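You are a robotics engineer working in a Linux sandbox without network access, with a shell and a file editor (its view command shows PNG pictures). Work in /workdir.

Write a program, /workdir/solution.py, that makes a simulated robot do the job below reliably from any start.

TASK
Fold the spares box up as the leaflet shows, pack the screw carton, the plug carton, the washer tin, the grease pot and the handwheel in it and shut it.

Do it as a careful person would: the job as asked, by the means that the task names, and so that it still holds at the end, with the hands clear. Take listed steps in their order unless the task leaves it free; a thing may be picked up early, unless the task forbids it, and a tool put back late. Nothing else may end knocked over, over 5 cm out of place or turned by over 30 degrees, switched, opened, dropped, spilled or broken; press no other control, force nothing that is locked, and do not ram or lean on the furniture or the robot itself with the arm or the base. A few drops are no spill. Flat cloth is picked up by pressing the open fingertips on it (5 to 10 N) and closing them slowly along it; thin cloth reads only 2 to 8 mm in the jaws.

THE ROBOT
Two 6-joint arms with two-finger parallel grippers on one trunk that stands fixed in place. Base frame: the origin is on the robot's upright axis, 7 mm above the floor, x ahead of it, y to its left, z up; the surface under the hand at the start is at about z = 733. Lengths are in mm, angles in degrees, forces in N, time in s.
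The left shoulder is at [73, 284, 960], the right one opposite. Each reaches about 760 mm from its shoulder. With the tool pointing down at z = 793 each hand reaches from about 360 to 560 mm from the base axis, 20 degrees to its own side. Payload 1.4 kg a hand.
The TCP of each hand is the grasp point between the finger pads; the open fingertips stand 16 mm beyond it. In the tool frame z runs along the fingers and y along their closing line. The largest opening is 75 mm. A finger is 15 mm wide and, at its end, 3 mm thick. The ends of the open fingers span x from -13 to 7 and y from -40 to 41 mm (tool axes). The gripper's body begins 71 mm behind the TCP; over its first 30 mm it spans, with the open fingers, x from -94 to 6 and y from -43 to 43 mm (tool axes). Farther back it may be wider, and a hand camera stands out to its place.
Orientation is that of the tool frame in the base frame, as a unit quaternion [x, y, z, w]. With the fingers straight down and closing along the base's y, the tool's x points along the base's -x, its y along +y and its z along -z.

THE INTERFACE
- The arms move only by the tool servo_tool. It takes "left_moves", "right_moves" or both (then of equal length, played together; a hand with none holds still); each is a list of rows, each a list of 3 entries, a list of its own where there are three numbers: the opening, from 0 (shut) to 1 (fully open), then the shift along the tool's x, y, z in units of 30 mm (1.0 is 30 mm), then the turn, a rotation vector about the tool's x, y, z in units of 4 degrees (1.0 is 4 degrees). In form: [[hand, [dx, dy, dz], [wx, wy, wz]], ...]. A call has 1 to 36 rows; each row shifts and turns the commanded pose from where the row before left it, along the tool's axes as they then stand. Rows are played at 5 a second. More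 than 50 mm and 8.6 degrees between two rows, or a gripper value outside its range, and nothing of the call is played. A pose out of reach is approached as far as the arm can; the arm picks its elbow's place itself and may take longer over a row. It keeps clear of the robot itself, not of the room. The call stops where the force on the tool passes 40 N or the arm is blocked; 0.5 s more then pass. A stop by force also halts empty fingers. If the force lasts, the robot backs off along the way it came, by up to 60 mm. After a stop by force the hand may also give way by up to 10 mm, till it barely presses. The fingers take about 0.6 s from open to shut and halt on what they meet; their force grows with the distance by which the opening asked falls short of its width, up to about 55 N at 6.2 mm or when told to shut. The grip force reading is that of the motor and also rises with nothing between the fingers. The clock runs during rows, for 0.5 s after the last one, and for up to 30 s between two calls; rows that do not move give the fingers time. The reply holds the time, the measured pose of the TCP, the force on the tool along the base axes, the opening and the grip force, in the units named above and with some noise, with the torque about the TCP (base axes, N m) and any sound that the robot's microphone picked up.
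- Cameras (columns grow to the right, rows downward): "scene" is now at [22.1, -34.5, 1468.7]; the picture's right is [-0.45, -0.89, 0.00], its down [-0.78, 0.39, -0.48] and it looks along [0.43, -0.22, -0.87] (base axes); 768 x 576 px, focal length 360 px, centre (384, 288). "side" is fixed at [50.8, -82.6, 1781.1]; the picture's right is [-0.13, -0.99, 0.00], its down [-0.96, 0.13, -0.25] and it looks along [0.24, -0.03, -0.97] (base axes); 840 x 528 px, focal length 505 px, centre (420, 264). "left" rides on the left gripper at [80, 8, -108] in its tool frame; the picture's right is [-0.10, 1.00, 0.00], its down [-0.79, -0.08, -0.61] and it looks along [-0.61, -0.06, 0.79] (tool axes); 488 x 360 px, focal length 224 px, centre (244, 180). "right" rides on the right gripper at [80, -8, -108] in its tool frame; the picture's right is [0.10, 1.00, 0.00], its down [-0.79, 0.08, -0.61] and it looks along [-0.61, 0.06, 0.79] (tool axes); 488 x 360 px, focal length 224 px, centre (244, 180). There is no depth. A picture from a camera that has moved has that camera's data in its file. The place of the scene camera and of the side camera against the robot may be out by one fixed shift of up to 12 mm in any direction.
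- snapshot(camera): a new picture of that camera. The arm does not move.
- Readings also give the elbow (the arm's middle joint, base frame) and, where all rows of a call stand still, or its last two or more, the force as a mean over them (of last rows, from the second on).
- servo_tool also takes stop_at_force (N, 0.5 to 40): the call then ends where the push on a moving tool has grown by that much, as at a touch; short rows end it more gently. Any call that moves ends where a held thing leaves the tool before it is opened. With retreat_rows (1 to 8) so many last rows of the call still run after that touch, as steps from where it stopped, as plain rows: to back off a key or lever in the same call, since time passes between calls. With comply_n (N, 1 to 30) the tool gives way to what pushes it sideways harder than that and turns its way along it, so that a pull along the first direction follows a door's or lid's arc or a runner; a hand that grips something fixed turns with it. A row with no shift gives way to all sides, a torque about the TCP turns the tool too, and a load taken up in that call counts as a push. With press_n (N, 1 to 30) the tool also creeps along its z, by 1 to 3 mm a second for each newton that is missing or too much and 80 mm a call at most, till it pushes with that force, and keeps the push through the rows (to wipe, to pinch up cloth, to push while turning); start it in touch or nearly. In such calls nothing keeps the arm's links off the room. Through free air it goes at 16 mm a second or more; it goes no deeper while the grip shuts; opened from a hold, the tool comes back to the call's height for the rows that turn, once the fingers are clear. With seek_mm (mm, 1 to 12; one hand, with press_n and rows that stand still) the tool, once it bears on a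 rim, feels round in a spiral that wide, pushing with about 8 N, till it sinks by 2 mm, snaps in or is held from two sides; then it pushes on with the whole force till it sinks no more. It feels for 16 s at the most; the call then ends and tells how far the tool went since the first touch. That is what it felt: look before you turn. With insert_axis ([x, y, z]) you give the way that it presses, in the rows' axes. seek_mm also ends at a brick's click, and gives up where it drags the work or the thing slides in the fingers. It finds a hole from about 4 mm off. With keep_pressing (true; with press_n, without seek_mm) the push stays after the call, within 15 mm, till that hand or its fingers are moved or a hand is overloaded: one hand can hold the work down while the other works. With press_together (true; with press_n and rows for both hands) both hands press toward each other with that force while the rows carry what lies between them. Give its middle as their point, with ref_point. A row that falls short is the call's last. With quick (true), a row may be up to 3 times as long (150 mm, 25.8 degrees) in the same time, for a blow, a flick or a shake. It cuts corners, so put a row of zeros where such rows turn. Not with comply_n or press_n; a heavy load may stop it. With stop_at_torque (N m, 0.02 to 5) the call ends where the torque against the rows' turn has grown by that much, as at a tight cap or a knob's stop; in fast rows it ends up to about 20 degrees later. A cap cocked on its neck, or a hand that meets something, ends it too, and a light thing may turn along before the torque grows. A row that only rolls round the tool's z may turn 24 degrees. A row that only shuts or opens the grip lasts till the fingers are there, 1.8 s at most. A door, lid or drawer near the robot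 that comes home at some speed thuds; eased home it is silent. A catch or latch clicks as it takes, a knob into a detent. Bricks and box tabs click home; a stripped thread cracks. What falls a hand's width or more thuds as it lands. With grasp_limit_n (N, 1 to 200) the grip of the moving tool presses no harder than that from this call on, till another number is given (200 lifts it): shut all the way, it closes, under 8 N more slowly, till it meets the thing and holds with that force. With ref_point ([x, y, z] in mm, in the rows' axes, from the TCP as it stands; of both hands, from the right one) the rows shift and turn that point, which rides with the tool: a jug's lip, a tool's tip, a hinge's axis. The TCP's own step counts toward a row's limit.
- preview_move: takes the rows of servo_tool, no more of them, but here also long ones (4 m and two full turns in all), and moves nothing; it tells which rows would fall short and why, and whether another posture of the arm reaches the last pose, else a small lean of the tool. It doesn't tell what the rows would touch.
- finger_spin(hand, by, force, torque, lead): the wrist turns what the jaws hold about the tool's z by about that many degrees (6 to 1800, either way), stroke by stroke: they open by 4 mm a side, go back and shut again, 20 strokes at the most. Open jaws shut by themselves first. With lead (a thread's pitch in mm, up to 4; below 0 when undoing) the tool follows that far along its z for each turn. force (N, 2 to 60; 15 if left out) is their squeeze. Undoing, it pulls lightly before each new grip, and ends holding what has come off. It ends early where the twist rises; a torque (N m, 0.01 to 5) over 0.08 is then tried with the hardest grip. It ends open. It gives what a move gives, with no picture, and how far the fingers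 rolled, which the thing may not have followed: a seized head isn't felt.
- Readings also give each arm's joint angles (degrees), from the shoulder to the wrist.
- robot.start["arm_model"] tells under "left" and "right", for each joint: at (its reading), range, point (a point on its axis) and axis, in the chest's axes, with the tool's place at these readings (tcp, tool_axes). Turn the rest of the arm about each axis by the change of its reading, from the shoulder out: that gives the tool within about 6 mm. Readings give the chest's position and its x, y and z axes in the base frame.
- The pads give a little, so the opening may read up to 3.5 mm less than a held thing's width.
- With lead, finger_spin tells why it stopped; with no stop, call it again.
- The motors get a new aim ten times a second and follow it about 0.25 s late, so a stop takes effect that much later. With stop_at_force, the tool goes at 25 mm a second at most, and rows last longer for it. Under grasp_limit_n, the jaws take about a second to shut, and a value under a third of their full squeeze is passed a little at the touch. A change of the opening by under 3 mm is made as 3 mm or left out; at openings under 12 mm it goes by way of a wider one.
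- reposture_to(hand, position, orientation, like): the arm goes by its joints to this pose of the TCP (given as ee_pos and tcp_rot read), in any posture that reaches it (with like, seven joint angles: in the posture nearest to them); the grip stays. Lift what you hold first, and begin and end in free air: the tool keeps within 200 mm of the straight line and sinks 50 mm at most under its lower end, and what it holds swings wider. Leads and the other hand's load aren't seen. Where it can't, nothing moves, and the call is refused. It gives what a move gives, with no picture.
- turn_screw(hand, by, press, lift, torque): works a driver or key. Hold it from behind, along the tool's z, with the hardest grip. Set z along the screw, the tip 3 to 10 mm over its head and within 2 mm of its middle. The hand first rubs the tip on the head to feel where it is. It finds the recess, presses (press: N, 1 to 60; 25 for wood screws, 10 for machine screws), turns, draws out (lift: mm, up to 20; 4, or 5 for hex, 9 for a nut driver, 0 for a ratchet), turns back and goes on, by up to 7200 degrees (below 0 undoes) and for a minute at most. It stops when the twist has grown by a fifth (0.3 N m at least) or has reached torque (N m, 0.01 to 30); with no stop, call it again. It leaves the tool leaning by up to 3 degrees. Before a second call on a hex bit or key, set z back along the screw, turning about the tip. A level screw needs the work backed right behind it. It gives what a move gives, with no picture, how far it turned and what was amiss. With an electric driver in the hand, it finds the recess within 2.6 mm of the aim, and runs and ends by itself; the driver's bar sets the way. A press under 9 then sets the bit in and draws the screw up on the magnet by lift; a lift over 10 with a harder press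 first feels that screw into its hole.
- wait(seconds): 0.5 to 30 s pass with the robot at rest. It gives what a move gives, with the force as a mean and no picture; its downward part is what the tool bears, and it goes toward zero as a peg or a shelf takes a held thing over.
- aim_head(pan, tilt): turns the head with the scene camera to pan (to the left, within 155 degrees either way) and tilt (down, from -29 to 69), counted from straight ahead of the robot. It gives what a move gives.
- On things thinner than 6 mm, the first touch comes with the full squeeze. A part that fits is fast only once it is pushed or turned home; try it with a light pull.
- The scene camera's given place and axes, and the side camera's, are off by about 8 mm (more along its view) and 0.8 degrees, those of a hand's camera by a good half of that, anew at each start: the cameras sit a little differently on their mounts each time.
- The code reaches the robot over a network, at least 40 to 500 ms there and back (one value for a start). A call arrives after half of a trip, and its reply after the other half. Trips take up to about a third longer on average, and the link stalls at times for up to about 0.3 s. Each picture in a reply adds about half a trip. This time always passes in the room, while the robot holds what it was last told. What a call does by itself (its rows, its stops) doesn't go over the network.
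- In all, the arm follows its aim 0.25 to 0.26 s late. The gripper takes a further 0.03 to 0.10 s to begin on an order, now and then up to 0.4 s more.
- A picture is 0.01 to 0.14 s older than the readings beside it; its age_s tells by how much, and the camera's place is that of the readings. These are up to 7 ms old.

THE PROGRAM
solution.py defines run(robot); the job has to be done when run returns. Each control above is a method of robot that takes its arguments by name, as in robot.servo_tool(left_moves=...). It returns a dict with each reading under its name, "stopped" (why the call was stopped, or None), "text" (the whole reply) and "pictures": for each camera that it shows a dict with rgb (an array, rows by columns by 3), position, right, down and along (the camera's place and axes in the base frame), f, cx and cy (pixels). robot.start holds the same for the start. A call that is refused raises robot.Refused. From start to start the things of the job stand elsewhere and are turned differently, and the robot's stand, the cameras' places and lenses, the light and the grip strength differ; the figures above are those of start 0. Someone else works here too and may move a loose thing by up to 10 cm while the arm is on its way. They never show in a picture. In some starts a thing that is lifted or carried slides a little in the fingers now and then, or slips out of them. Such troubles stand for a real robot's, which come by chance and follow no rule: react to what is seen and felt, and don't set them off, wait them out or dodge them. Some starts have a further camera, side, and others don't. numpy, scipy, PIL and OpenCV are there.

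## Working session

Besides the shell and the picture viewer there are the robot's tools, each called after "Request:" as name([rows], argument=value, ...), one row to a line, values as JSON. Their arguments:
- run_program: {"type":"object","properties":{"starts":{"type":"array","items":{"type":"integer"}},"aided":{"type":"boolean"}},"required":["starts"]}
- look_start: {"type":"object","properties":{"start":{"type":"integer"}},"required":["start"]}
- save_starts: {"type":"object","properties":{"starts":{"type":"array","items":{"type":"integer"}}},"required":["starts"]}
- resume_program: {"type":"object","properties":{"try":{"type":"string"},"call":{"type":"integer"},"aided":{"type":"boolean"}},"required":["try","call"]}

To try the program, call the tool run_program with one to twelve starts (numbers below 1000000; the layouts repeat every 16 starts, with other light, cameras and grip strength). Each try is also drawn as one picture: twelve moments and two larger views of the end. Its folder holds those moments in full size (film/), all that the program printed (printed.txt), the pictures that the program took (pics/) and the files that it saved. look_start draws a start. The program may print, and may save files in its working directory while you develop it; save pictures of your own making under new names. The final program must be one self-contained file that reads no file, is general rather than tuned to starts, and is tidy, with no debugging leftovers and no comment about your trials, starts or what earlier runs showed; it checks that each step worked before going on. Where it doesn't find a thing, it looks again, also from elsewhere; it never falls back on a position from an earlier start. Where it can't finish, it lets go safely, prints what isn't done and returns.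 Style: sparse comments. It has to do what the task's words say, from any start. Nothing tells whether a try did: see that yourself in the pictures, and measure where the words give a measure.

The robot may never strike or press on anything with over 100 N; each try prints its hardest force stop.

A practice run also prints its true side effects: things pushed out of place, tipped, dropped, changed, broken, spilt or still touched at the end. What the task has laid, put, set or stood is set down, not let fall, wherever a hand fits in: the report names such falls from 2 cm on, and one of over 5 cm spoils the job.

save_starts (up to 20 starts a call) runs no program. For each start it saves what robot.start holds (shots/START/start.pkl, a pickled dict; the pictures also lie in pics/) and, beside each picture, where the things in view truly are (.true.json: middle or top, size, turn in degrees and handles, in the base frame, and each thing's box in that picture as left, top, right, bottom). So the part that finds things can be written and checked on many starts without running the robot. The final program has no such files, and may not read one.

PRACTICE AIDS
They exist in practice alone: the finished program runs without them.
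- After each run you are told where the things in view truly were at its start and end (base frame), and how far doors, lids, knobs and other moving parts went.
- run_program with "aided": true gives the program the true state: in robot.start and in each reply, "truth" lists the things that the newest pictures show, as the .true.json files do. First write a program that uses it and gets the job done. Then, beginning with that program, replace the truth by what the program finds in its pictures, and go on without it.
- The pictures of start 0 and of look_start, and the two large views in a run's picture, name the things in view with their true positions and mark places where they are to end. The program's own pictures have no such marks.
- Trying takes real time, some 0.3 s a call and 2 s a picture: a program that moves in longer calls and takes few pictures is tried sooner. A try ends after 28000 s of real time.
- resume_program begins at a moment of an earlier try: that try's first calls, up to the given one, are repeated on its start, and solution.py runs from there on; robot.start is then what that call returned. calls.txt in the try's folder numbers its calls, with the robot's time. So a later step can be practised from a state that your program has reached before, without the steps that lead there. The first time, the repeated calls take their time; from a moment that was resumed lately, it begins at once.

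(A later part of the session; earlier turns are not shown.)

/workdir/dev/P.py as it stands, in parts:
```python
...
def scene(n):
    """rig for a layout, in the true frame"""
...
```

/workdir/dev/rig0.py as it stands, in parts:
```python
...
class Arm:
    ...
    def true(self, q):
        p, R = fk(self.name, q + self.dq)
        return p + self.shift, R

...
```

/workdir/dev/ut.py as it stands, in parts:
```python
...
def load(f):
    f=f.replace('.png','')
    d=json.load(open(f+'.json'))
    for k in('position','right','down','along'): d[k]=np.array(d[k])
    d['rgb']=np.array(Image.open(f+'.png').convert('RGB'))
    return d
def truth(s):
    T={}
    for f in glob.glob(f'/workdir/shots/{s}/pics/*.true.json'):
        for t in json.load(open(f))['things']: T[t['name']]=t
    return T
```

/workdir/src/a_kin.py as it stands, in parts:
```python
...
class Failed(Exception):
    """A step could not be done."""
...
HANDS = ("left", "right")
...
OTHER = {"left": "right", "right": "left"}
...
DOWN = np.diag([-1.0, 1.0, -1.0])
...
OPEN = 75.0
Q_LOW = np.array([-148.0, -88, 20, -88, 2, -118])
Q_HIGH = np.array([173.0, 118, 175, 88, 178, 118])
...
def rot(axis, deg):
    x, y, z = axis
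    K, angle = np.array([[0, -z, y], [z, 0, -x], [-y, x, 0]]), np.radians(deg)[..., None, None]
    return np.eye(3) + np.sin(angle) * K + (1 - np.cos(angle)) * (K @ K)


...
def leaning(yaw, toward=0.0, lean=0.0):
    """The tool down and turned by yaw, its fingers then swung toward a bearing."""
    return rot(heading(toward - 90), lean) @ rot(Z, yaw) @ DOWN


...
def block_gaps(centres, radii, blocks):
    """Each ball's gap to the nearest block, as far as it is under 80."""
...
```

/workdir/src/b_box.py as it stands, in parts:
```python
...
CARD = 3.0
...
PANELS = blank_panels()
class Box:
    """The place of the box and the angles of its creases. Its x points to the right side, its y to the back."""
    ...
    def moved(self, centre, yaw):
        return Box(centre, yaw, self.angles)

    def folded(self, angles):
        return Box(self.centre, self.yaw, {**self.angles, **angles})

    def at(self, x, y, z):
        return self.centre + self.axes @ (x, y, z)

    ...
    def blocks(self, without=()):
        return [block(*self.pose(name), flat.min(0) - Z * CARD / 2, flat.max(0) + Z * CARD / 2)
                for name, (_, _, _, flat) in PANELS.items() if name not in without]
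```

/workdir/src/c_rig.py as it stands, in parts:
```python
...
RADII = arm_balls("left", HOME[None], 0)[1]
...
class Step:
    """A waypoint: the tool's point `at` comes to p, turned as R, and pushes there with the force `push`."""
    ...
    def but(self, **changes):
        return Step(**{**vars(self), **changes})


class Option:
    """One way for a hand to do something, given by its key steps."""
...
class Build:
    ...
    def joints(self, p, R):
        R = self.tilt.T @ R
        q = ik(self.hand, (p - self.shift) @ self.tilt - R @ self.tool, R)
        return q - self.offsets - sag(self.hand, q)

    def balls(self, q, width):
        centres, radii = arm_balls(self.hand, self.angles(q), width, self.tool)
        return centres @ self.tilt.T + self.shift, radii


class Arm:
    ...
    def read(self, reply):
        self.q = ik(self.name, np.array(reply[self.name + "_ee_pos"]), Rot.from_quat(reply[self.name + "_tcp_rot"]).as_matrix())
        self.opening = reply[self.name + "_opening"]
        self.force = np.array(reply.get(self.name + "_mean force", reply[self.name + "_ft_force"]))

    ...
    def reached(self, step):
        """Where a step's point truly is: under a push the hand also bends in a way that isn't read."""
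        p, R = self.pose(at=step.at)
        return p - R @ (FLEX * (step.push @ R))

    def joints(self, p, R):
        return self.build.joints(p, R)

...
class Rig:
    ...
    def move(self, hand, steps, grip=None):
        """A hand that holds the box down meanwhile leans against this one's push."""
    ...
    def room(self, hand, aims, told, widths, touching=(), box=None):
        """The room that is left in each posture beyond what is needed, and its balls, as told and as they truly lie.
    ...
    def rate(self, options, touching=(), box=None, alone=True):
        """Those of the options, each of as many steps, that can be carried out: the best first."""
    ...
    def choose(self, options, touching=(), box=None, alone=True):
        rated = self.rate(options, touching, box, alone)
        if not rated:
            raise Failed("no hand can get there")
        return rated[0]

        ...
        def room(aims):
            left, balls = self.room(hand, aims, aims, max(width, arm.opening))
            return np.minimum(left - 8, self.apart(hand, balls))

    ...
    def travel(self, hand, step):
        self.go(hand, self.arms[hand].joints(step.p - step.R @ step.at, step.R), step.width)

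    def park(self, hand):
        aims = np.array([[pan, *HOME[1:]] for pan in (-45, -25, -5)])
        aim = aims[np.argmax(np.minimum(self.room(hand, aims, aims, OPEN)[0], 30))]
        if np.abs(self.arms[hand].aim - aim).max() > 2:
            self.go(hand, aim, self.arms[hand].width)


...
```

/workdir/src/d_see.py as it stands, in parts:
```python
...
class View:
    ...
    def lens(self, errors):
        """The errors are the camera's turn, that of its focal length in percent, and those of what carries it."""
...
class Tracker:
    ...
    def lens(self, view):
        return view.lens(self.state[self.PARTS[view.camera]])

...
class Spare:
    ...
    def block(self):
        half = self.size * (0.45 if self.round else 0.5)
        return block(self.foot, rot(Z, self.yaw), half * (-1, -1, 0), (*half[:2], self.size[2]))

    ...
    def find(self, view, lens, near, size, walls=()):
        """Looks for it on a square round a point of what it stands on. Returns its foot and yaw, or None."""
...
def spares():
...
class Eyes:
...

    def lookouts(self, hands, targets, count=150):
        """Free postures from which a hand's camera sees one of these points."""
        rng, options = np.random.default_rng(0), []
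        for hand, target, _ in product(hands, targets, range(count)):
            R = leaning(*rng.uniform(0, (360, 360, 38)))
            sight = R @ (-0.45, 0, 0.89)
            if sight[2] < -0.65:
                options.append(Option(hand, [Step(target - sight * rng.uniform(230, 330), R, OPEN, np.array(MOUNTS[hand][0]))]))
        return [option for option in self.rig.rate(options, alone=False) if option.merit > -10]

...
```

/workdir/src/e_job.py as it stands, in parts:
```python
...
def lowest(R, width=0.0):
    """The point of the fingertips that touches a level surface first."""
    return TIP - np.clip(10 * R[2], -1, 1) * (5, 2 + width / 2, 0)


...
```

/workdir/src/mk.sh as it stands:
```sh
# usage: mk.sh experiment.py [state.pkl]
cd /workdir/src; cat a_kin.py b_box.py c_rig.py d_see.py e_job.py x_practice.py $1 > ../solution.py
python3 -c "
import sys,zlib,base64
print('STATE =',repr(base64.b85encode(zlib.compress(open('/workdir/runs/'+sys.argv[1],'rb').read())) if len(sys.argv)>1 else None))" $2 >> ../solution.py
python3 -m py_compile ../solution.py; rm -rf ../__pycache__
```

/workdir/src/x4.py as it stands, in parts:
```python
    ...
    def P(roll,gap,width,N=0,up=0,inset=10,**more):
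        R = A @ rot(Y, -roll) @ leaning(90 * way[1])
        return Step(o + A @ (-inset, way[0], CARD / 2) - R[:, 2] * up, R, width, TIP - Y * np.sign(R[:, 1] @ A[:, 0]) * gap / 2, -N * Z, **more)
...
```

```bash
cd /workdir/src; cat x7b.py x7c.py x9.py; cat ../dev/P.py ../dev/dry.py; ls ../runs/067_start12 ../runs/067_start12/film
```

```text
def roll_step(box, way, wall, top):
    hinge, inner = Hinge(box, "front wall", way), Hinge(box.folded({"front wall": wall, "wall top": min(top * 0.8, 90)}), "inner wall", way)
    total, angle = wall + top, top - min(top * 0.8, 90)
    if total < 100:
        p = inner.point(angle, 44.6) - 19 * Z + 6.3 * hinge.out(0)
    else:
        p = inner.point(angle, np.interp(top,(90,120,150),(27,31,28))) + np.interp(total, (170, 190), (2.7, 0)) * hinge.out(0)
    width = min(55, (hinge.origin - p) @ hinge.out(0) + np.interp(top, (115, 135), (16, 1))) if top > 95 else 55
    push = np.interp(total, (120, 180, 240, 270), (0, 5, 5, 3)) * -Z - 2 * hinge.out(0)
    return hinge.step(p, np.interp(top, (40, 90, 130, 175), (0, -8, -8, 0)), width, -1, push=push, speed=35)


def edge_steps(hinge, span, force, lean, roll, end):
    edge = hinge.step(hinge.point(0, span), roll, 55, speed=30)
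    beside = edge.but(p=edge.p + 9 * hinge.out(0))
    steps = [beside.but(p=beside.p + 35 * Z), beside, beside.but(push=-5 * Z, hold=1), edge.but(push=-(lean + 1) * hinge.out(0) - 3 * Z, hold=2)]
    for angle in np.linspace(0, end, 2 + int(end / 6))[1:]:
        push = force * min(angle / 14, 1) * hinge.out(angle + 90) - lean * hinge.out(angle) * np.interp(angle, (20, 45), (1, 0.4))
        steps.append(hinge.step(hinge.point(angle, span), roll, 55, push=push, speed=25))
    return steps


def square(rig, name, goal):
    options = []
    for way in product((-50, 0, 50), (1, -1), range(-30, 31, 15)):
        hinge = Hinge(rig.box, name, way)
        a, b = (hinge.step(hinge.point(angle, 20) + hinge.out(angle + 90) * CARD / 2, roll, 0, speed=35) for angle, roll in ((rig.box.angles[name], rig.box.angles[name]-90), (goal, goal-90)))
        steps = [a.but(p=a.p + 60 * Z, width=36), a.but(width=36), a.but(hold=5), b.but(push=-2 * Z, hold=2), b.but(width=36, hold=3), b.but(p=b.p + 60 * Z, width=36)]
        options += [Option(hand, steps, abs(way[2]) / 6 + abs(way[0]) / 30) for hand in HANDS]
    best = rig.choose(options, (name,))
    rig.park(OTHER[best.hand]); rig.travel(best.hand, best.steps[0]); rig.move(best.hand, best.steps[1:], 15)
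    rig.eyes.gauge(name, best.hand); show(rig)


def raise_steps(box, way):
    hinge, top = Hinge(box, "front wall", way), Hinge(box.folded({"front wall": 93}), "wall top", way)
    steps = edge_steps(hinge, 100.5, 2.8, 5, -20, 60)
    steps += [hinge.step(hinge.point(a, r), -20, 55, push=4 * hinge.out(a + 90), speed=35) for a, r in ((68, 92), (76, 84), (84, 82), (92, 82), (99, 82))]
    return steps, [hinge.step(top.point(a, 32), -15, 55, push=7 * top.out(a + 90), speed=35) for a in (20, 35, 50, 65)], top


def hoist(rig):
    name='front wall'; box=rig.box; options=[]; N=('front wall','wall top','inner wall'); eyes=rig.eyes
    for way in product((-20,0,20), (1, -1), range(-30, 31, 10)):
        steps, more, _ = raise_steps(box, way)
        options += [Option(hand, steps[:4]+steps[-6::5]+more[-1:], abs(way[2]) / 6 + abs(way[0]) / 40, way) for hand in HANDS]
    work,hold,m=rig.pair(rig.rate(options, ALL_CARD, box), holds(rig, box, list(product((-55,-25,0,25,55),(0,25,50))), 19))
    print(work.hand,work.way,m,box.axes.T @ (hold.steps[1].p - box.centre)); h=work.hand
    with holding(rig,work,hold):
        eyes.tracker.doubt(3, 1); eyes.track("scene", h)
        hinge=Hinge(rig.box,name,work.way); hinge.name=name; tracing()
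        steps, more, top = raise_steps(rig.box, work.way); top.name='wall top'
        first=edge_steps(hinge,100.5,2.5,7.5,-20,8); low=first[3].but(p=first[3].p+5*Z,push=-4*hinge.out(0),speed=15,hold=0)
        rig.move(h,first); print(peek(rig,*N)); rig.move(h,[low,low.but(p=low.p+9*hinge.out(0),push=0*Z)]); print(peek(rig,*N))
        rig.move(h,steps[1:4]); print(peek(rig,*N))
        bend(rig,h,hinge,steps[4:],4,back=False); bend(rig,h,top,more,6,back=False)
        p,R=rig.arms[h].pose(at=TIP); rig.move(h,[steps[-1].but(push=0*Z),steps[-5].but(push=0*Z),steps[-7].but(push=0*Z)])
        eyes.gauge(name,h); show(rig)
    save(rig,eyes,'hoist')


def main(rig, eyes):
    square(rig,'left side',76); square(rig,'right side',76); tracing('left front ear','left side'); turn_in(rig,'left front ear',160); goto(rig,60,-180,10); tracing('right front ear','right side'); turn_in(rig,'right front ear',160)
    if min(rig.box.angles[h+' front ear'] for h in HANDS)<70: return
    goto(rig,40,-205,10)
    save(rig,eyes,'ears')
    front(rig,eyes)


def front(rig, eyes):
    hoist(rig)
    if rig.box.angles['front wall']<10: return
    name='front wall'; box=rig.box; options=[]; N=('front wall','wall top','inner wall')
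    for way in product((-20,0,20), (1, -1), range(-30, 31, 10)):
        steps = [roll_step(box,way,*a) for a in ((25,0),(90,90),(90,175))]; steps[0].p+=40*Z; steps[0].push=0*Z
        options += [Option(hand, steps, abs(way[2]) / 6 + abs(way[0]) / 40, way) for hand in HANDS]
    work,hold,m=rig.pair(rig.rate(options, ALL_CARD, box.folded({k:90 for k in N})), holds(rig, box, list(product((-55,-25,0,25,55),(0,25,50))), 19, 5 * box.crease(name)[1][:, 0]))
    print(work.hand,work.way,m,box.axes.T @ (hold.steps[1].p - box.centre)); h=work.hand
    with holding(rig,work,hold):
        eyes.tracker.doubt(3, 1); eyes.track("scene", h)
        hinge=Hinge(rig.box,name,work.way); a0,t0=rig.box.angles[name],rig.box.angles[N[1]]+rig.box.angles[N[2]]
        path=[*zip(np.linspace(a0,90,6),np.linspace(t0,t0+15,6)),*((90,t) for t in np.arange(180,t0+20,-13)[::-1])]
        s=roll_step(rig.box,work.way,a0,t0); s=s.but(p=s.p+10*hinge.out(0),push=0*Z)
        rig.move(h,[s.but(p=s.p+30*Z),s]); more=np.zeros(3); arm=rig.arms[h]
        for wall,top in path:
            s=roll_step(rig.box,work.way,wall,top)
            for _ in range(3):
                d=s.but(push=s.push+more); rig.move(h,[d],50); off=s.p-arm.reached(d)
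                print(f'\n{wall:.0f} {top:.0f}:',*[t and round(t) for t in peek(rig,*N,'left side','left front ear',cams=(h,OTHER[h],'scene'))],'off%.0f,%.0f'%tuple((off@hinge.axes)[::2]),'P%.0f,%.0f'%tuple((d.push@hinge.axes)[::2]),'F%.0f,%.0f'%tuple((-arm.force@hinge.axes)[::2]),end='')
                more=np.clip(more+off*(0.1,0.1,0.35),(-4,-4,-14),4)
                if np.linalg.norm(off)<6: break
            if abs(off[2])>14: return
        rig.move(h,[d.but(width=0,at=TIP,p=hinge.point(90,17)-4.8*hinge.out(0),hold=6)],50); print('\nshut',arm.opening,peek(rig,*N))
        rig.move(h,[d.but(width=70,at=TIP,p=hinge.point(90,17)-4.8*hinge.out(0),hold=4,push=0*Z)]); print(peek(rig,*N))
        p,R=arm.pose(at=TIP); rig.move(h,[Step(p+70*Z,R,70)])
        eyes.gauge(name,h); show(rig); 
    save(rig,eyes,'front')


def roll_step(box, way, wall, top):
    first = min(top * 0.9, 96)
    hinge, inner = Hinge(box, "front wall", way), Hinge(box.folded({"front wall": wall, "wall top": first}), "inner wall", way)
    total, angle = wall + top, top - first
    if total < 100:
        p = inner.point(angle, 44.6) - 19 * Z + 6.3 * hinge.out(0)
    else:
        p = inner.point(angle, np.interp(top, (90, 120, 160), (27, 31, 37))) + np.interp(total, (170, 190), (2.7, 0)) * hinge.out(0)
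    width = min(55, (hinge.origin - p) @ hinge.out(0) + np.interp(top, (115, 135, 160), (16, 5, 8))) if top > 95 else 55
    push = np.interp(total, (120, 180, 230, 250), (0, 5, 5, 3)) * -Z - 2 * hinge.out(0)
    return hinge.step(p, np.interp(top, (40, 90, 120, 160), (0, -8, -8, 14)), width, -1, push=push, speed=35)


def edge_steps(hinge, span, force, lean, roll, end):
    edge = hinge.step(hinge.point(0, span), roll, 55, speed=30)
    beside = edge.but(p=edge.p + 9 * hinge.out(0))
    steps = [beside.but(p=beside.p + 35 * Z), beside, beside.but(push=-5 * Z, hold=1), edge.but(push=-(lean + 1) * hinge.out(0) - 3 * Z, hold=2)]
    for angle in np.linspace(0, end, 2 + int(end / 6))[1:]:
        push = force * min(angle / 14, 1) * hinge.out(angle + 90) - lean * hinge.out(angle) * np.interp(angle, (20, 45), (1, 0.4))
        steps.append(hinge.step(hinge.point(angle, span), roll, 55, push=push, speed=25))
    return steps


def square(rig, name, goal):
    options = []
    for way in product((-50, 0, 50), (1, -1), range(-30, 31, 15)):
        hinge = Hinge(rig.box, name, way)
        a, b = (hinge.step(hinge.point(angle, 20) + hinge.out(angle + 90) * CARD / 2, roll, 0, speed=35) for angle, roll in ((rig.box.angles[name], rig.box.angles[name]-90), (goal, goal-90)))
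        steps = [a.but(p=a.p + 60 * Z, width=36), a.but(width=36), a.but(hold=5), b.but(push=-2 * Z, hold=2), b.but(width=36, hold=3), b.but(p=b.p + 60 * Z, width=36)]
        options += [Option(hand, steps, abs(way[2]) / 6 + abs(way[0]) / 30) for hand in HANDS]
    best = rig.choose(options, (name,))
    rig.park(OTHER[best.hand]); rig.travel(best.hand, best.steps[0]); rig.move(best.hand, best.steps[1:], 15)
    rig.eyes.gauge(name, best.hand); show(rig)


def raise_steps(box, way):
    hinge, top = Hinge(box, "front wall", way), Hinge(box.folded({"front wall": 93}), "wall top", way)
    steps = edge_steps(hinge, 100.5, 2.8, 5, -20, 60)
    steps += [hinge.step(hinge.point(a, r), -20, 55, push=4 * hinge.out(a + 90), speed=35) for a, r in ((68, 92), (76, 84), (84, 82), (92, 82), (99, 82))]
    return steps, [hinge.step(top.point(a, 32), -15, 55, push=7 * top.out(a + 90), speed=35) for a in (20, 35, 50, 65)], top


def hoist(rig):
    name='front wall'; box=rig.box; options=[]; N=('front wall','wall top','inner wall'); eyes=rig.eyes
    for way in product((-20,0,20), (1, -1), range(-30, 31, 10)):
        steps, more, _ = raise_steps(box, way)
        options += [Option(hand, steps[:4]+steps[-6::5]+more[-1:], abs(way[2]) / 6 + abs(way[0]) / 40, way) for hand in HANDS]
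    work,hold,m=rig.pair(rig.rate(options, ALL_CARD, box), holds(rig, box, list(product((-55,-25,0,25,55),(0,25,50))), 19))
    print(work.hand,work.way,m,box.axes.T @ (hold.steps[1].p - box.centre)); h=work.hand
    with holding(rig,work,hold):
        eyes.tracker.doubt(3, 1); eyes.track("scene", h)
        hinge=Hinge(rig.box,name,work.way); hinge.name=name; tracing()
        steps, more, top = raise_steps(rig.box, work.way); top.name='wall top'
        first=edge_steps(hinge,100.5,2.5,7.5,-20,8); low=first[3].but(p=first[3].p+5*Z,push=-4*hinge.out(0),speed=15,hold=0)
        rig.move(h,first); print(peek(rig,*N)); rig.move(h,[low,low.but(p=low.p+9*hinge.out(0),push=0*Z)]); print(peek(rig,*N))
        rig.move(h,steps[1:4]); print(peek(rig,*N))
        bend(rig,h,hinge,steps[4:],4,back=False); bend(rig,h,top,more,6,back=False)
        p,R=rig.arms[h].pose(at=TIP); rig.move(h,[steps[-1].but(push=0*Z),steps[-5].but(push=0*Z),steps[-7].but(push=0*Z)])
        eyes.gauge(name,h); show(rig)
    save(rig,eyes,'hoist')


def main(rig, eyes):
    name='front wall'; box=rig.box; options=[]; N=('front wall','wall top','inner wall')
    for way in product((-20,0,20), (1, -1), range(-30, 31, 10)):
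        steps = [roll_step(box,way,*a) for a in ((52,30),(90,90),(90,160))]; steps[0].p+=30*Z; steps[0].push=0*Z
        options += [Option(hand, steps, abs(way[2]) / 6 + abs(way[0]) / 40, way) for hand in HANDS]
    work,hold,m=rig.pair(rig.rate(options, ALL_CARD, box.folded({k:90 for k in N})), holds(rig, box, list(product((-55,-25,0,25,55),(0,25,50))), 19, 5 * box.crease(name)[1][:, 0]))
    print(work.hand,work.way,m,box.axes.T @ (hold.steps[1].p - box.centre)); h=work.hand
    with holding(rig,work,hold):
        eyes.tracker.doubt(3, 1); eyes.track("scene", h)
        hinge=Hinge(rig.box,name,work.way); a0,t0=rig.box.angles[name],rig.box.angles[N[1]]+rig.box.angles[N[2]]
        path=[*zip(np.linspace(a0,90,4),np.linspace(t0,t0+15,4)),*((90,t) for t in np.arange(160,t0+20,-13)[::-1])]
        s=roll_step(rig.box,work.way,a0,t0); s=s.but(p=s.p+12*hinge.out(0),push=0*Z)
        rig.move(h,[s.but(p=s.p+30*Z),s]); more=np.zeros(3); arm=rig.arms[h]
        def tell(tag,d): print(tag,peek(rig,*N,cams=(h,OTHER[h],'scene')),arm.opening,((arm.pose(at=d.at)[0]-hinge.origin)@hinge.axes)[::2],'F%.0f,%.0f'%tuple((-arm.force@hinge.axes)[::2]),'H%.0f'%np.linalg.norm(rig.arms[OTHER[h]].force))
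        for wall,top in path:
            s=roll_step(rig.box,work.way,wall,top)
            for _ in range(3):
                d=s.but(push=s.push+more); rig.move(h,[d],15); off=s.p-arm.reached(d)
                more=np.clip(more+off*(0.1,0.1,0.35),(-4,-4,-14),4)
                if np.linalg.norm(off)<6: break
            if top>130: tell(top,d)
        save(rig,eyes,'rolled')
        p=hinge.point(90,9)-7*hinge.out(0)
        for grip in (30,55):
            d=hinge.step(p,18,0,push=-5*Z,hold=6); rig.move(h,[d],grip); tell(grip,d)
        d=hinge.step(p,0,0,push=-5*Z,hold=3); rig.move(h,[d],grip); tell('level',d)
        d=d.but(width=70,hold=4,push=0*Z); rig.move(h,[d]); tell('open',d)
        p,R=arm.pose(at=TIP); rig.move(h,[Step(p+70*Z,R,70)])
        eyes.gauge(name,h); show(rig); 
    save(rig,eyes,'front')


def main(rig, eyes):
    N=('front wall','wall top','inner wall'); h='right'; arm=rig.arms[h]; hinge=Hinge(rig.box,N[0],(20,1,10))
    def tell(tag,d): print(tag,peek(rig,*N,cams=(h,OTHER[h],'scene')),arm.opening,((arm.pose(at=d.at)[0]-hinge.origin)@hinge.axes)[::2],'F%.0f,%.0f'%tuple((-arm.force@hinge.axes)[::2]),'H%.0f'%np.linalg.norm(rig.arms[OTHER[h]].force))
    p=hinge.point(90,12)-7*hinge.out(0)
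    d=hinge.step(p,18,0,push=-5*Z,hold=6); rig.move(h,[d],55); tell(55,d)
    for grip in (25,10,4):
        rig.move(h,[d],grip); tell(grip,d)
    d=d.but(width=40,hold=4,push=0*Z,p=p+10*Z); rig.move(h,[d]); tell('open',d)
    d=d.but(width=70); rig.move(h,[d]); tell('open',d)
    p,R=arm.pose(at=TIP); rig.move(h,[Step(p+70*Z,R,70)])
    eyes.gauge(N[0],h); show(rig); save(rig,eyes,'front')
import sys,pickle,time,os
sys.dont_write_bytecode=True
for _f in ('a_kin','b_box','c_rig','d_see','e_job'): exec(compile(open(f'/workdir/src/{_f}.py').read(),f'/workdir/src/{_f}.py','exec'))
np.set_printoptions(precision=1,suppress=True,linewidth=200)
from ut import truth
def scene(n):
    """rig for a layout, in the true frame"""
    class R: start=pickle.load(open(f'/workdir/shots/{n}/start.pkl','rb'))
    rig=Rig(R); T=truth(n); b=T['spares box']; z=b['foot_top_z'][0]; rig.box=Box([*b['centre'][:2],z],b['yaw'])
    v=View('scene',R.start['pictures']['scene']); rig.bench,rig.walls=find_room(v,v.lens(np.zeros(7)),z)
    m,A,h=rig.walls[2]; B=rig.bench[0][1]
    u=(np.array(T['leaflet']['centre'])@B)[1] if 'leaflet' in T else (rig.bench[0][0]@B)[1]-rig.bench[0][2][1]+570
    rig.walls[2]=(m+B[:,1]*(u-m@B[:,1]),A,h)
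    for a in rig.arms.values(): a.doubt=0
    for k,s in spares().items():
        if k in T: s.foot,s.yaw=np.r_[T[k]['centre'][:2],z],T[k]['yaw']; rig.spares[k]=s
    rig.B=B; rig.byaw=bearing(B[:,0]); rig.wall=(rig.bench[0][0]@B)[0]+rig.bench[0][2][0]; rig.end=(rig.bench[0][0]@B)[1]-rig.bench[0][2][1]; rig.leaf=u-210
    return rig
import sys,pickle,numpy as np,time,os
sys.path.insert(0,'/workdir'); sys.dont_write_bytecode=True; os.chdir('/tmp')
import solution as S
class Fake:
    class Refused(Exception): pass
    def __init__(s,n):
        s.start=pickle.load(open(f'/workdir/shots/{n}/start.pkl','rb')); s.r={k:v for k,v in s.start.items() if k!='arm_model'}; s.r['text']=''
    def put(s,h,q): p,R=S.frames(h,q)[2:]; s.r[h+'_ee_pos']=p;s.r[h+'_tcp_rot']=S.Rot.from_matrix(R).as_quat()
    def servo_tool(s,**k):
        for h in S.HANDS: s.put(h,s.rig.arms[h].aim)
        return s.r
    def __getattr__(s,n): return lambda **k:s.r
S.tracing=S.brief=S.say=S.show=S.save=S.adopt=lambda *a,**k:None
S.peek=lambda rig,*n,**k:[0]*len(n)
S.FLEX*=0
S.Eyes.track=lambda *a:50
def gauge(e,name,hand):
    a=e.rig.box.angles[name]; a=25 if a<10 and 'ear' not in name else 88; e.rig.box=e.rig.box.folded({name:a}); return a
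S.Eyes.gauge=gauge
t=time.time(); f=Fake(0); rig,eyes=S.begin(f,S.STATE); f.rig=rig
S.main(rig,eyes)
print('dry ok',round(time.time()-t))
../runs/067_start12:
calls.txt
film
film.png
front.pkl
gauge.pkl
pics
printed.txt
solution.py

../runs/067_start12/film:
00_752s.png
01_752s.png
02_792s.png
03_792s.png
04_792s.png
05_792s.png
06_826s.png
07_826s.png
08_826s.png
09_826s.png
10_829s.png
11_829s.png
```

View /workdir/v/top16.png

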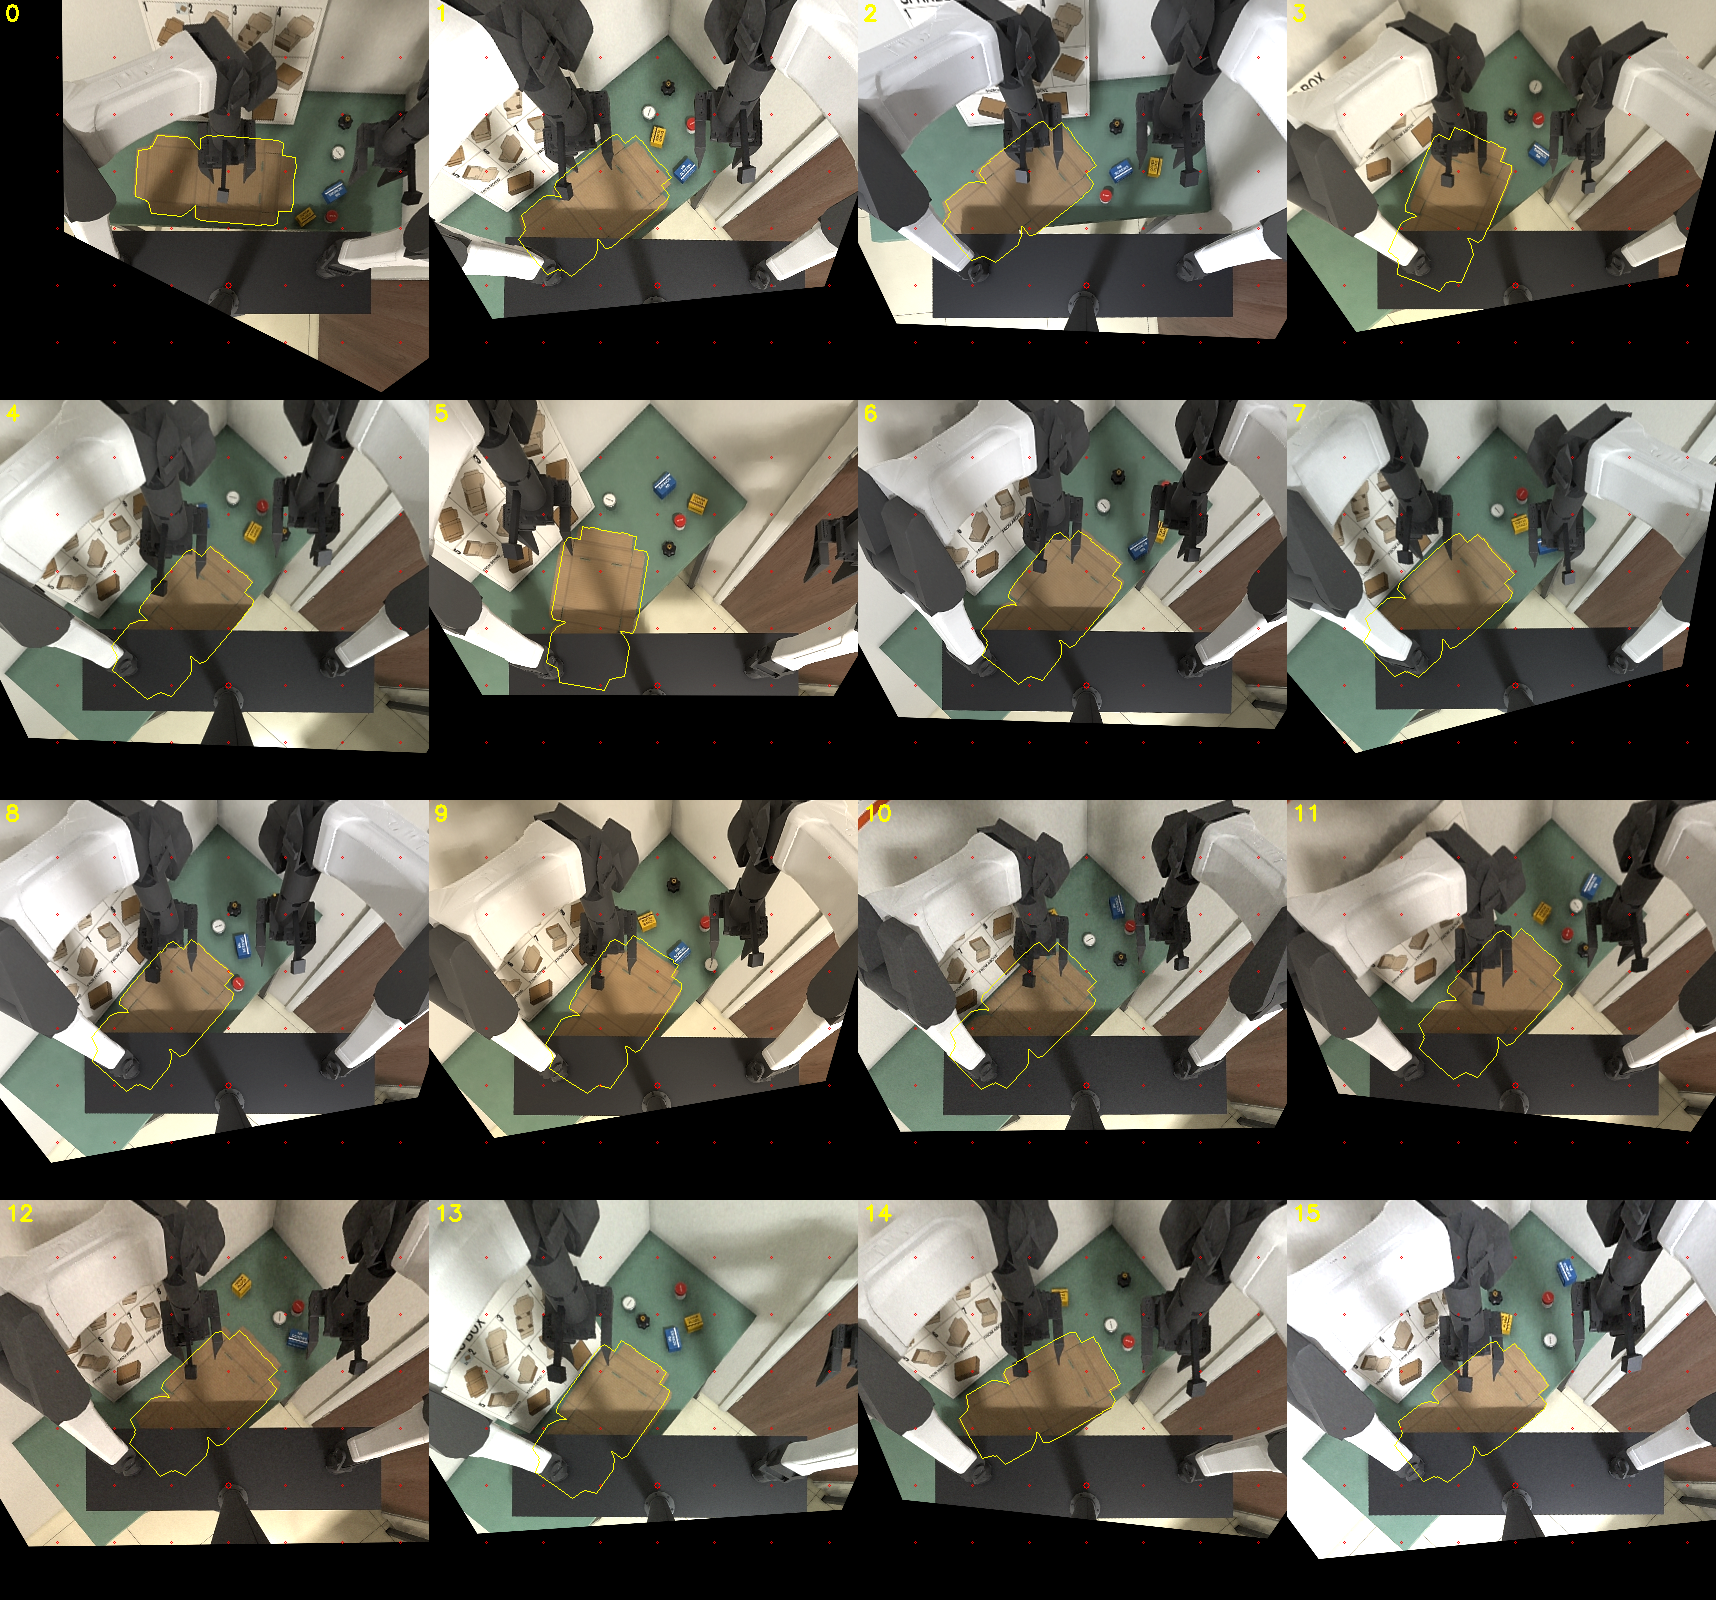

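```bash
cd /workdir/dev; cat t2.py; python3 t2.py; cat ut.py | head -30; cat ../runs/067_start12/printed.txt | tail -3; python3 -c "
import json;print([t for t in json.load(open('/workdir/shots/12/pics/000_scene.true.json')) if 'box' not in t['name']])" | cut -c1-1800
```

```text
from P import *
for n in range(16):
    r=scene(n); S=r.spares
    print(n,'z%.0f yaw%.0f wall%.0f end%.0f leaf%.0f'%(r.box.centre[2],r.byaw,r.wall,r.end,r.leaf),' '.join('%s:%.0f(%.0f,%.0f)'%(k[0],np.hypot(*(s.foot[:2]-(60,-300))),r.wall-(s.foot@r.B)[0],(s.foot@r.B)[1]-r.end) for k,s in S.items()))
0 z733 yaw-2 wall686 end-595 leaf-235 s:273(354,229) p:180(441,327) w:405(220,222) g:190(438,239) h:523(105,195)
1 z734 yaw40 wall656 end-586 leaf-196 s:415(393,245) p:561(244,245) w:647(161,219) g:549(285,128) h:704(129,107)
2 z733 yaw6 wall709 end-457 leaf-97 s:381(323,291) p:360(319,175) w:485(195,202) g:339(404,352) h:530(167,291)
3 z743 yaw40 wall684 end-576 leaf-216 s:453(383,224) p:526(355,75) w:674(192,85) g:564(286,150) h:628(208,214)
4 z733 yaw48 wall612 end-673 leaf-313 s:656(150,306) p:517(318,227) w:652(189,189) g:585(284,142) h:480(399,156)
5 z747 yaw44 wall722 end-674 leaf-292 s:682(256,163) p:586(381,126) w:732(162,335) g:546(382,215) h:483(420,303)
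6 z743 yaw46 wall615 end-765 leaf-405 s:428(411,306) p:469(422,217) w:604(223,296) g:612(331,103) h:688(182,184)
7 z737 yaw47 wall663 end-618 leaf-231 s:462(416,191) p:570(296,203) w:651(207,224) g:655(234,125) h:576(343,81)
8 z750 yaw50 wall625 end-669 leaf-262 s:490(348,274) p:577(344,93) w:588(244,279) g:395(421,383) h:618(242,193)
9 z749 yaw46 wall590 end-661 leaf-267 s:472(312,268) p:627(151,268) w:392(419,218) g:539(302,128) h:708(122,106)
10 z735 yaw46 wall584 end-585 leaf-242 s:628(209,28) p:702(64,228) w:553(224,189) g:542(296,49) h:444(350,157)
11 z745 yaw44 wall580 end-746 leaf-366 s:642(263,67) p:584(212,255) w:576(277,156) g:484(328,247) h:424(406,237)
12 z741 yaw40 wall600 end-689 leaf-281 s:436(367,202) p:668(103,235) w:518(272,209) g:539(285,138) h:657(91,359)
13 z738 yaw51 wall584 end-678 leaf-283 s:522(295,250) p:546(312,160) w:705(101,251) g:665(207,103) h:633(172,264)
14 z736 yaw40 wall652 end-647 leaf-287 s:524(369,76) p:711(91,294) w:541(278,222) g:466(361,213) h:684(181,80)
15 z735 yaw48 wall615 end-744 leaf-384 s:690(246,80) p:604(209,355) w:477(364,295) g:614(261,195) h:701(121,308)
import json, numpy as np, cv2, glob, pickle
from PIL import Image
from scipy.spatial.transform import Rotation as Rot
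np.set_printoptions(precision=1, suppress=True, linewidth=200)
def load(f):
    f=f.replace('.png','')
    d=json.load(open(f+'.json'))
    for k in('position','right','down','along'): d[k]=np.array(d[k])
    d['rgb']=np.array(Image.open(f+'.png').convert('RGB'))
    return d
def truth(s):
    T={}
    for f in glob.glob(f'/workdir/shots/{s}/pics/*.true.json'):
        for t in json.load(open(f))['things']: T[t['name']]=t
    return T
open [89.5, 79.5, 99.5] 70.3 [-5.1 17.6] F-0,1 H18
SHOW  ([348.0, 27.0], 49.0, 0) [360.4  22.3 739.6] 48.7 fw=90/90 wt=80/80 iw=100/99 ls=90/90 lfe=90/90 rs=90/90 rfe=90/90 rbe=-41/-41
<front@19>Traceback (most recent call last):
  File "<string>", line 2, in <module>
    import json;print([t for t in json.load(open('/workdir/shots/12/pics/000_scene.true.json')) if 'box' not in t['name']])
                                                                                                                ~^^^^^^^^
TypeError: string indices must be integers, not 'str'
```

View /workdir/runs/067_start12/film/11_829s.png

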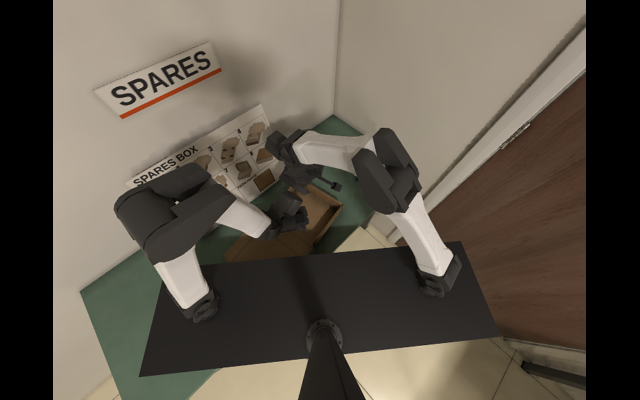

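```bash
cd /workdir/src; cat > f_pack.py <<'EOF'


# ---------------------------------------------------------------- packing

SLOTS = {"screw carton": (-38, 38), "plug carton": (42, 40), "washer tin": (-58, -30), "grease pot": (0, -30), "handwheel": (58, -30)}


def grasps(spare):
    """Ways to set the open fingers round a spare, each with the yaw and the width that it then has in them."""
    if spare.round:
        turns = product(range(0, 360, 15), (0,))
    else:
        turns = product(range(0, 360, 90 if spare.size[0] < 60 else 180), (-18, -9, 0, 9, 18))
    options = []
    for (side, skew), pitch in product(turns, (-15, 0, 12, 22, 31, 39, 46, 52)):
        R = leaning(spare.yaw + side + skew) @ rot(Y, -pitch)
        down, width = Step(spare.foot + 4 * Z, R, OPEN, lowest(R), speed=45), spare.size[1 - side // 90 % 2]
        steps = [down.but(p=down.p + 62 * Z - 16 * R[:, 2]), down]
        options += [Option(hand, steps, (pitch / 18) ** 2 + abs(skew) / 3 + width / 5, (spare.yaw + skew, width)) for hand in HANDS]
    return options


def free_spots(rig):
    """Places on the bench that are clear and within easy reach."""
    (middle, axes, half), = rig.bench
    grid = np.array([(x, y, half[2]) for x in np.arange(60 - half[0], half[0], 25) for y in np.arange(-half[1], half[1], 25)])
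    spots = middle + grid @ axes.T
    things = rig.box.blocks() + [spare.block() for spare in rig.spares.values()]
    spots = spots[(block_gaps(spots, 62, things) > 0) & (block_gaps(spots, 100, rig.walls) > 0) & ((spots - rig.box.centre) @ rig.box.axes[:, 1] < 0)]
    return sorted(spots, key=lambda spot: abs(stretch(spot) - 380))[:10]


def stretch(p):
    return np.hypot(p[0] - 60, abs(p[1]) - 300)


def plan_transfer(rig, name):
    """Steps that take a spare to its slot or, where the hand would lean too far for that, to a nearer place."""
    spare, box, touching = rig.spares[name], rig.box, ("bench", "base", name)
    taken = rig.rate(grasps(spare), touching)
    slots = [(box.at(*SLOTS[name], CARD), box.yaw + turn) for turn in range(0, 360, 45 if spare.round else 180)]
    nearer = list(product(free_spots(rig), spare.yaw + np.array([-40, 0, 40])))
    for places, kept in ((slots, [grasp for grasp in taken if grasp.steps[0].R[2, 2] < -0.8]), (nearer, taken[:25])):
        options = []
        for grasp, (foot, yaw) in product(kept, places):
            down = grasp.steps[1]
            there = down.but(p=down.p + foot - spare.foot, R=rot(Z, yaw - grasp.way[0]) @ down.R, width=grasp.way[1] + 14)
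            cost = (stretch(foot) / 15 if places is nearer else 0) - grasp.merit
            options.append(Option(grasp.hand, [grasp.steps[0], there.but(p=there.p + 75 * Z), there], cost, (down, foot, yaw)))
        with suppress(Failed):
            return rig.choose(options, touching)
    raise Failed(f"no hand can get at the {name}")


def transfer(rig, name, plan):
    """Returns whether the spare was still in the fingers when they had brought it down."""
    hand, (over, above, there), (down, foot, yaw) = plan.hand, plan.steps, plan.way
    arm, spare = rig.arms[hand], rig.spares[name]
    rig.move(hand, [down])
    down = down.but(push=np.clip((down.p - arm.reached(down)) * (0.15, 0.15, 0.3), -2.5, 2.5))
    for steps in ([down, down.but(width=0, hold=7), over.but(width=0)], [above.but(width=0, speed=110)], [there.but(width=0, push=-1.5 * Z, hold=1)]):
        rig.move(hand, steps, 12)
        held = arm.opening > 10
        print(round(arm.opening, 1), end=' ')
        if not held:
            break
    else:
        spare.foot, spare.yaw = foot, yaw
    if steps[0].p is there.p:
        rig.move(hand, [there.but(hold=4), above])
    return held


def in_slot(rig, name):
    return np.abs((rig.spares[name].foot - rig.box.at(*SLOTS[name], 0)) @ rig.box.axes[:, :2]).max() < 14


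def pack(rig, name):
    seen_by, placed = None, False
    for _ in range(16):
        plan = plan_transfer(rig, name)
        hand, before = plan.hand, rig.spares[name].foot
        rig.park(OTHER[hand])
        rig.travel(hand, plan.steps[0])
        if seen_by == hand:
            seen_by, placed = None, transfer(rig, name, plan)
            if not (placed and rig.eyes.spot(name, hand, 40)):
                rig.eyes.search(name)
            if placed and in_slot(rig, name):
                return
        elif rig.eyes.spot(name, hand, 240):
            seen_by = hand if np.linalg.norm(rig.spares[name].foot - before) < 25 else None
        else:
            rig.eyes.search(name)
    raise Failed(f"the {name} could not be packed")
EOF
python3 - <<'EOF'
import re
s=open('/workdir/src/d_see.py').read()
s=s.replace('''    def lookouts(self, hands''','''    def spot(self, name, camera, size=None):
        """Looks for a spare on a square round its last place, or on all of the bench."""
        rig, view = self.rig, self.view(camera)
        spare, z = rig.spares.get(name) or spares()[name], rig.box.centre[2]
        found = spare.find(view, self.tracker.lens(view), spare.foot if size else np.array([480, -80, z]), size or 760, rig.walls)
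        if found:
            (x, y, _), spare.yaw = found
            inside = np.abs((found[0] - rig.box.centre) @ rig.box.axes[:, :2]).max() < 95
            spare.foot, rig.spares[name] = np.array([x, y, z + CARD * inside]), spare
        return bool(found)

    def search(self, name):
        rig = self.rig
        for hand in HANDS:
            rig.park(hand)
        if self.spot(name, "scene"):
            return
        for x, y in ((0, -300), (0, 0), (150, -450), (-100, -450), (180, -150), (-150, -150)):
            for option in self.lookouts(HANDS, [rig.box.at(x, y, 0)], 60)[:1]:
                with suppress(Failed):
                    rig.travel(option.hand, option.steps[0])
                    if self.spot(name, option.hand) or self.spot(name, "scene"):
                        return
        raise Failed(f"the {name} is not to be seen")

    def lookouts(self, hands''')
open('/workdir/src/d_see.py','w').write(s)
s=open('/workdir/src/mk.sh').read().replace('e_job.py','e_job.py f_pack.py'); open('/workdir/src/mk.sh','w').write(s)
s=open('/workdir/dev/P.py').read().replace("'e_job')","'e_job','f_pack')"); open('/workdir/dev/P.py','w').write(s)
EOF
cat > ../dev/t3.py <<'EOF'
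from P import *
UP={k:90 for k in PANELS if 'side' in k or 'ear' in k or k in('front wall','wall top','inner wall')}
for n in map(int,sys.argv[1:]):
    r=scene(n); t=time.time(); b=r.box
    r.box=Box(r.B@(r.wall-271-50,min((b.centre@r.B)[1],-170),b.centre[2]),r.byaw+10).folded(UP); print(n,end=' ')
    for k in sorted(r.spares,key=lambda k:stretch(r.spares[k].foot)):
        s=r.spares[k]; print('|',k[0],end=' ')
        for i in range(3):
            try: p=plan_transfer(r,k)
            except Failed: print('FAIL %.0f'%stretch(s.foot),len(r.rate(grasps(s),('bench',k))),len(free_spots(r)),end=' '); s.foot=r.box.at(*SLOTS[k],3); s.yaw=r.box.yaw; break
            print('%.0f%s%.0f(%.0f)'%(stretch(s.foot),p.hand[0],np.degrees(np.arccos(-p.steps[0].R[2,2])),p.merit),end=' ')
            s.foot,s.yaw=p.way[1:]
            if in_slot(r,k): break
    print('t%.0f'%(time.time()-t))
EOF
cd ../dev; export OMP_NUM_THREADS=1; python3 t3.py 0 1 2 3 4 5 6 7 > /tmp/a & python3 t3.py 8 9 10 11 12 13 14 15 > /tmp/b; wait; cat /tmp/a /tmp/b
```

```text
0 | p 180r0(-49) | g 190r0(-18) | s 273r0(-16) | w 405r12(-18) | h 523r31(-18) t0
1 | s 415r0(-16) | g 549r22(-12) | p 561l22(-19) | w 618l31(-27) | h 704r52(-65) 385r31(-16) t0
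2 | g 339r12(-37) | p 360r22(-31) | s 381r12(-27) | w 485r0(-19) | h 530r22(-24) t0
3 | s 453r12(-23) | p 526r31(-33) | g 564r22(-12) | h 605l31(-25) | w 674r46(-60) 425r12(-18) t1
4 | h 480r31(-16) | p 517r22(-17) | s 560l22(-34) | g 585r31(-16) | w 652r39(-42) 391l12(-18) t1
5 | h 483l31(-18) | g 546r31(-16) | p 586r31(-47) 473l22(-19) | w 595l31(-30) | s FAIL 682 0 10 t1
6 | s 428r0(-16) | p 469r22(-17) | w 604r31(-28) | g 612r31(-25) | h 688r52(-63) 378r31(-16) t0
7 | s 462r12(-20) | p 570l31(-21) | h 576r31(-39) | w 588l31(-19) | g 655r46(-48) 437l22(-13) t0
8 | g 395l0(-14) | s 490r12(-20) | w 550l22(-19) | p 577r31(-29) | h 618r31(-29) t0
9 | w 392r15(-15) | s 472r0(-16) | g 539r22(-14) | p 589l31(-34) | h FAIL 708 0 10 t0
10 | h 444r31(-16) | g 542r46(-49) 373l22(-13) | w 553l31(-16) | p 584l46(-52) 373r22(-17) | s FAIL 628 0 10 t1
11 | h 424r31(-16) | g 484r22(-14) | w 576r31(-28) | p 584r31(-24) | s 642r46(-48) 370r0(-16) t0
12 | s 436r0(-16) | w 518r12(-19) | g 539r22(-13) | h FAIL 590 0 10 | p 668r46(-45) 362r22(-17) t0
13 | s 522r12(-22) | p 546r22(-30) | h 574l31(-17) | w 607l31(-29) | g 665r46(-44) 378r22(-13) t1
14 | g 466r12(-9) | s 524r52(-92) 378r0(-20) | w 541r22(-20) | p FAIL 635 0 10 | h 684r52(-64) 378r31(-16) t1
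15 | w 477r0(-15) | p 566l22(-19) | g 614r31(-18) | h FAIL 638 0 10 | s 690r52(-71) 383r0(-22) t0
```

```bash
cd /workdir/dev; python3 - <<'EOF'
from P import *
print({k:v for k,v in truth(12)['handwheel'].items()}); print(truth(12).get('leaflet'))
for n,k in ((5,'screw carton'),(9,'handwheel'),(10,'screw carton'),(12,'handwheel'),(14,'plug carton'),(15,'handwheel'),(14,'screw carton'),(1,'handwheel')):
    r=scene(n); s=r.spares[k]; r.box=r.box.moved(r.box.centre+r.B[:,1]*150,r.box.yaw); print(n,k,s.foot,s.yaw,end=': ')
    for rolls in ((0,),(-10,10),(-20,20)):
        best=[]
        turns=list(product(range(0,360,10),(0,)) if s.round else product(range(0,360,90 if s.size[0]<60 else 180),(-18,-9,0,9,18)))
        W=list(product(turns,(0,12,22,31,39,46,52,56),rolls))
        R=np.array([rot(Z,s.yaw+a+b)@rot(X,ro)@DOWN@rot(Y,-p) for (a,b),p,ro in W]); at=np.array([lowest(x,60) for x in R])
        for h,a in r.arms.items():
            q=a.joints(s.foot+4*Z+np.einsum('nij,nj->ni',R,at*Y)*(1,1,0)-np.einsum('nij,nj->ni',R,at),R); room,balls=r.room(h,q,q,np.full(len(q),66),('bench',k)); i=room.argmax()
            lim=4*(np.minimum(q[i]-Q_LOW,Q_HIGH-q[i]).min()-2); g=[block_gaps(balls[i,1],RADII,[w]) for w in r.walls]
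            best.append((round(room[i]),h[0],W[i][1:],round(lim),[(round(x.min()),int(x.argmin())) for x in g]))
        print(max(best),end=' ')
    print()
EOF
```

```text
{'name': 'handwheel', 'centre': [603.0, 69.0, 753.0], 'size': [47.0, 46.0, 24.0], 'yaw': 52.0, 'tilt': 0, 'foot_top_z': [741.0, 765.0], 'box': [220, 202, 242, 220]}
{'name': 'leaflet', 'centre': [459.0, 287.0, 888.0], 'size': [420.0, 121.0, 295.0], 'yaw': -51.0, 'tilt': 0, 'foot_top_z': [741.0, 1035.0], 'box': [240, 63, 488, 360]}
5 screw carton [690. -38. 747.] 133.0: (-13, 'l', (56, 0), 15, [(80, 0), (80, 0), (80, 0)]) (-3, 'l', (56, 10), 34, [(80, 0), (80, 0), (80, 0)]) (36, 'r', (46, 20), 36, [(80, 0), (80, 0), (80, 0)]) 
9 handwheel [724. -55. 749.] -165.0: (-13, 'r', (56, 0), 39, [(80, 0), (67, 21), (80, 0)]) (9, 'r', (52, 10), 17, [(80, 0), (47, 21), (80, 0)]) (14, 'r', (52, 20), 61, [(80, 0), (33, 21), (80, 0)]) 
10 screw carton [ 661. -117.  735.] 13.0: (-22, 'r', (52, 0), 201, [(80, 0), (-10, 21), (80, 0)]) (-13, 'r', (52, -10), 200, [(80, 0), (-1, 1), (80, 0)]) (-7, 'r', (52, -20), 142, [(80, 0), (5, 1), (80, 0)]) 
12 handwheel [603.  69. 741.] 52.0: (3, 'r', (52, 0), 75, [(58, 21), (80, 0), (15, 4)]) (6, 'r', (52, -10), 95, [(65, 1), (80, 0), (18, 4)]) (18, 'r', (52, -20), 30, [(60, 1), (80, 0), (30, 0)]) 
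14 plug carton [658.  85. 736.] 91.0: (-6, 'l', (52, 0), 131, [(67, 20), (80, 0), (6, 10)]) (3, 'l', (52, 10), 52, [(75, 20), (80, 0), (15, 10)]) (13, 'r', (52, 20), 39, [(76, 0), (80, 0), (25, 10)]) 
15 handwheel [655.  70. 735.] 119.0: (0, 'r', (52, 0), 31, [(80, 0), (80, 0), (12, 4)]) (4, 'r', (52, -10), 25, [(80, 0), (80, 0), (16, 0)]) (8, 'r', (52, -20), 73, [(80, 0), (80, 0), (21, 0)]) 
14 screw carton [ 582. -260.  736.] -131.0: (7, 'r', (56, 0), 221, [(80, 0), (19, 21), (80, 0)]) (22, 'r', (46, -10), 263, [(80, 0), (34, 15), (80, 0)]) (31, 'r', (0, -20), 194, [(80, 0), (43, 1), (80, 0)]) 
1 handwheel [712. -34. 734.] -94.0: (-7, 'r', (52, 0), 7, [(80, 0), (54, 21), (80, 0)]) (9, 'r', (52, 10), 36, [(80, 0), (42, 21), (80, 0)]) (22, 'r', (52, -20), 68, [(80, 0), (44, 35), (80, 0)]) 
```

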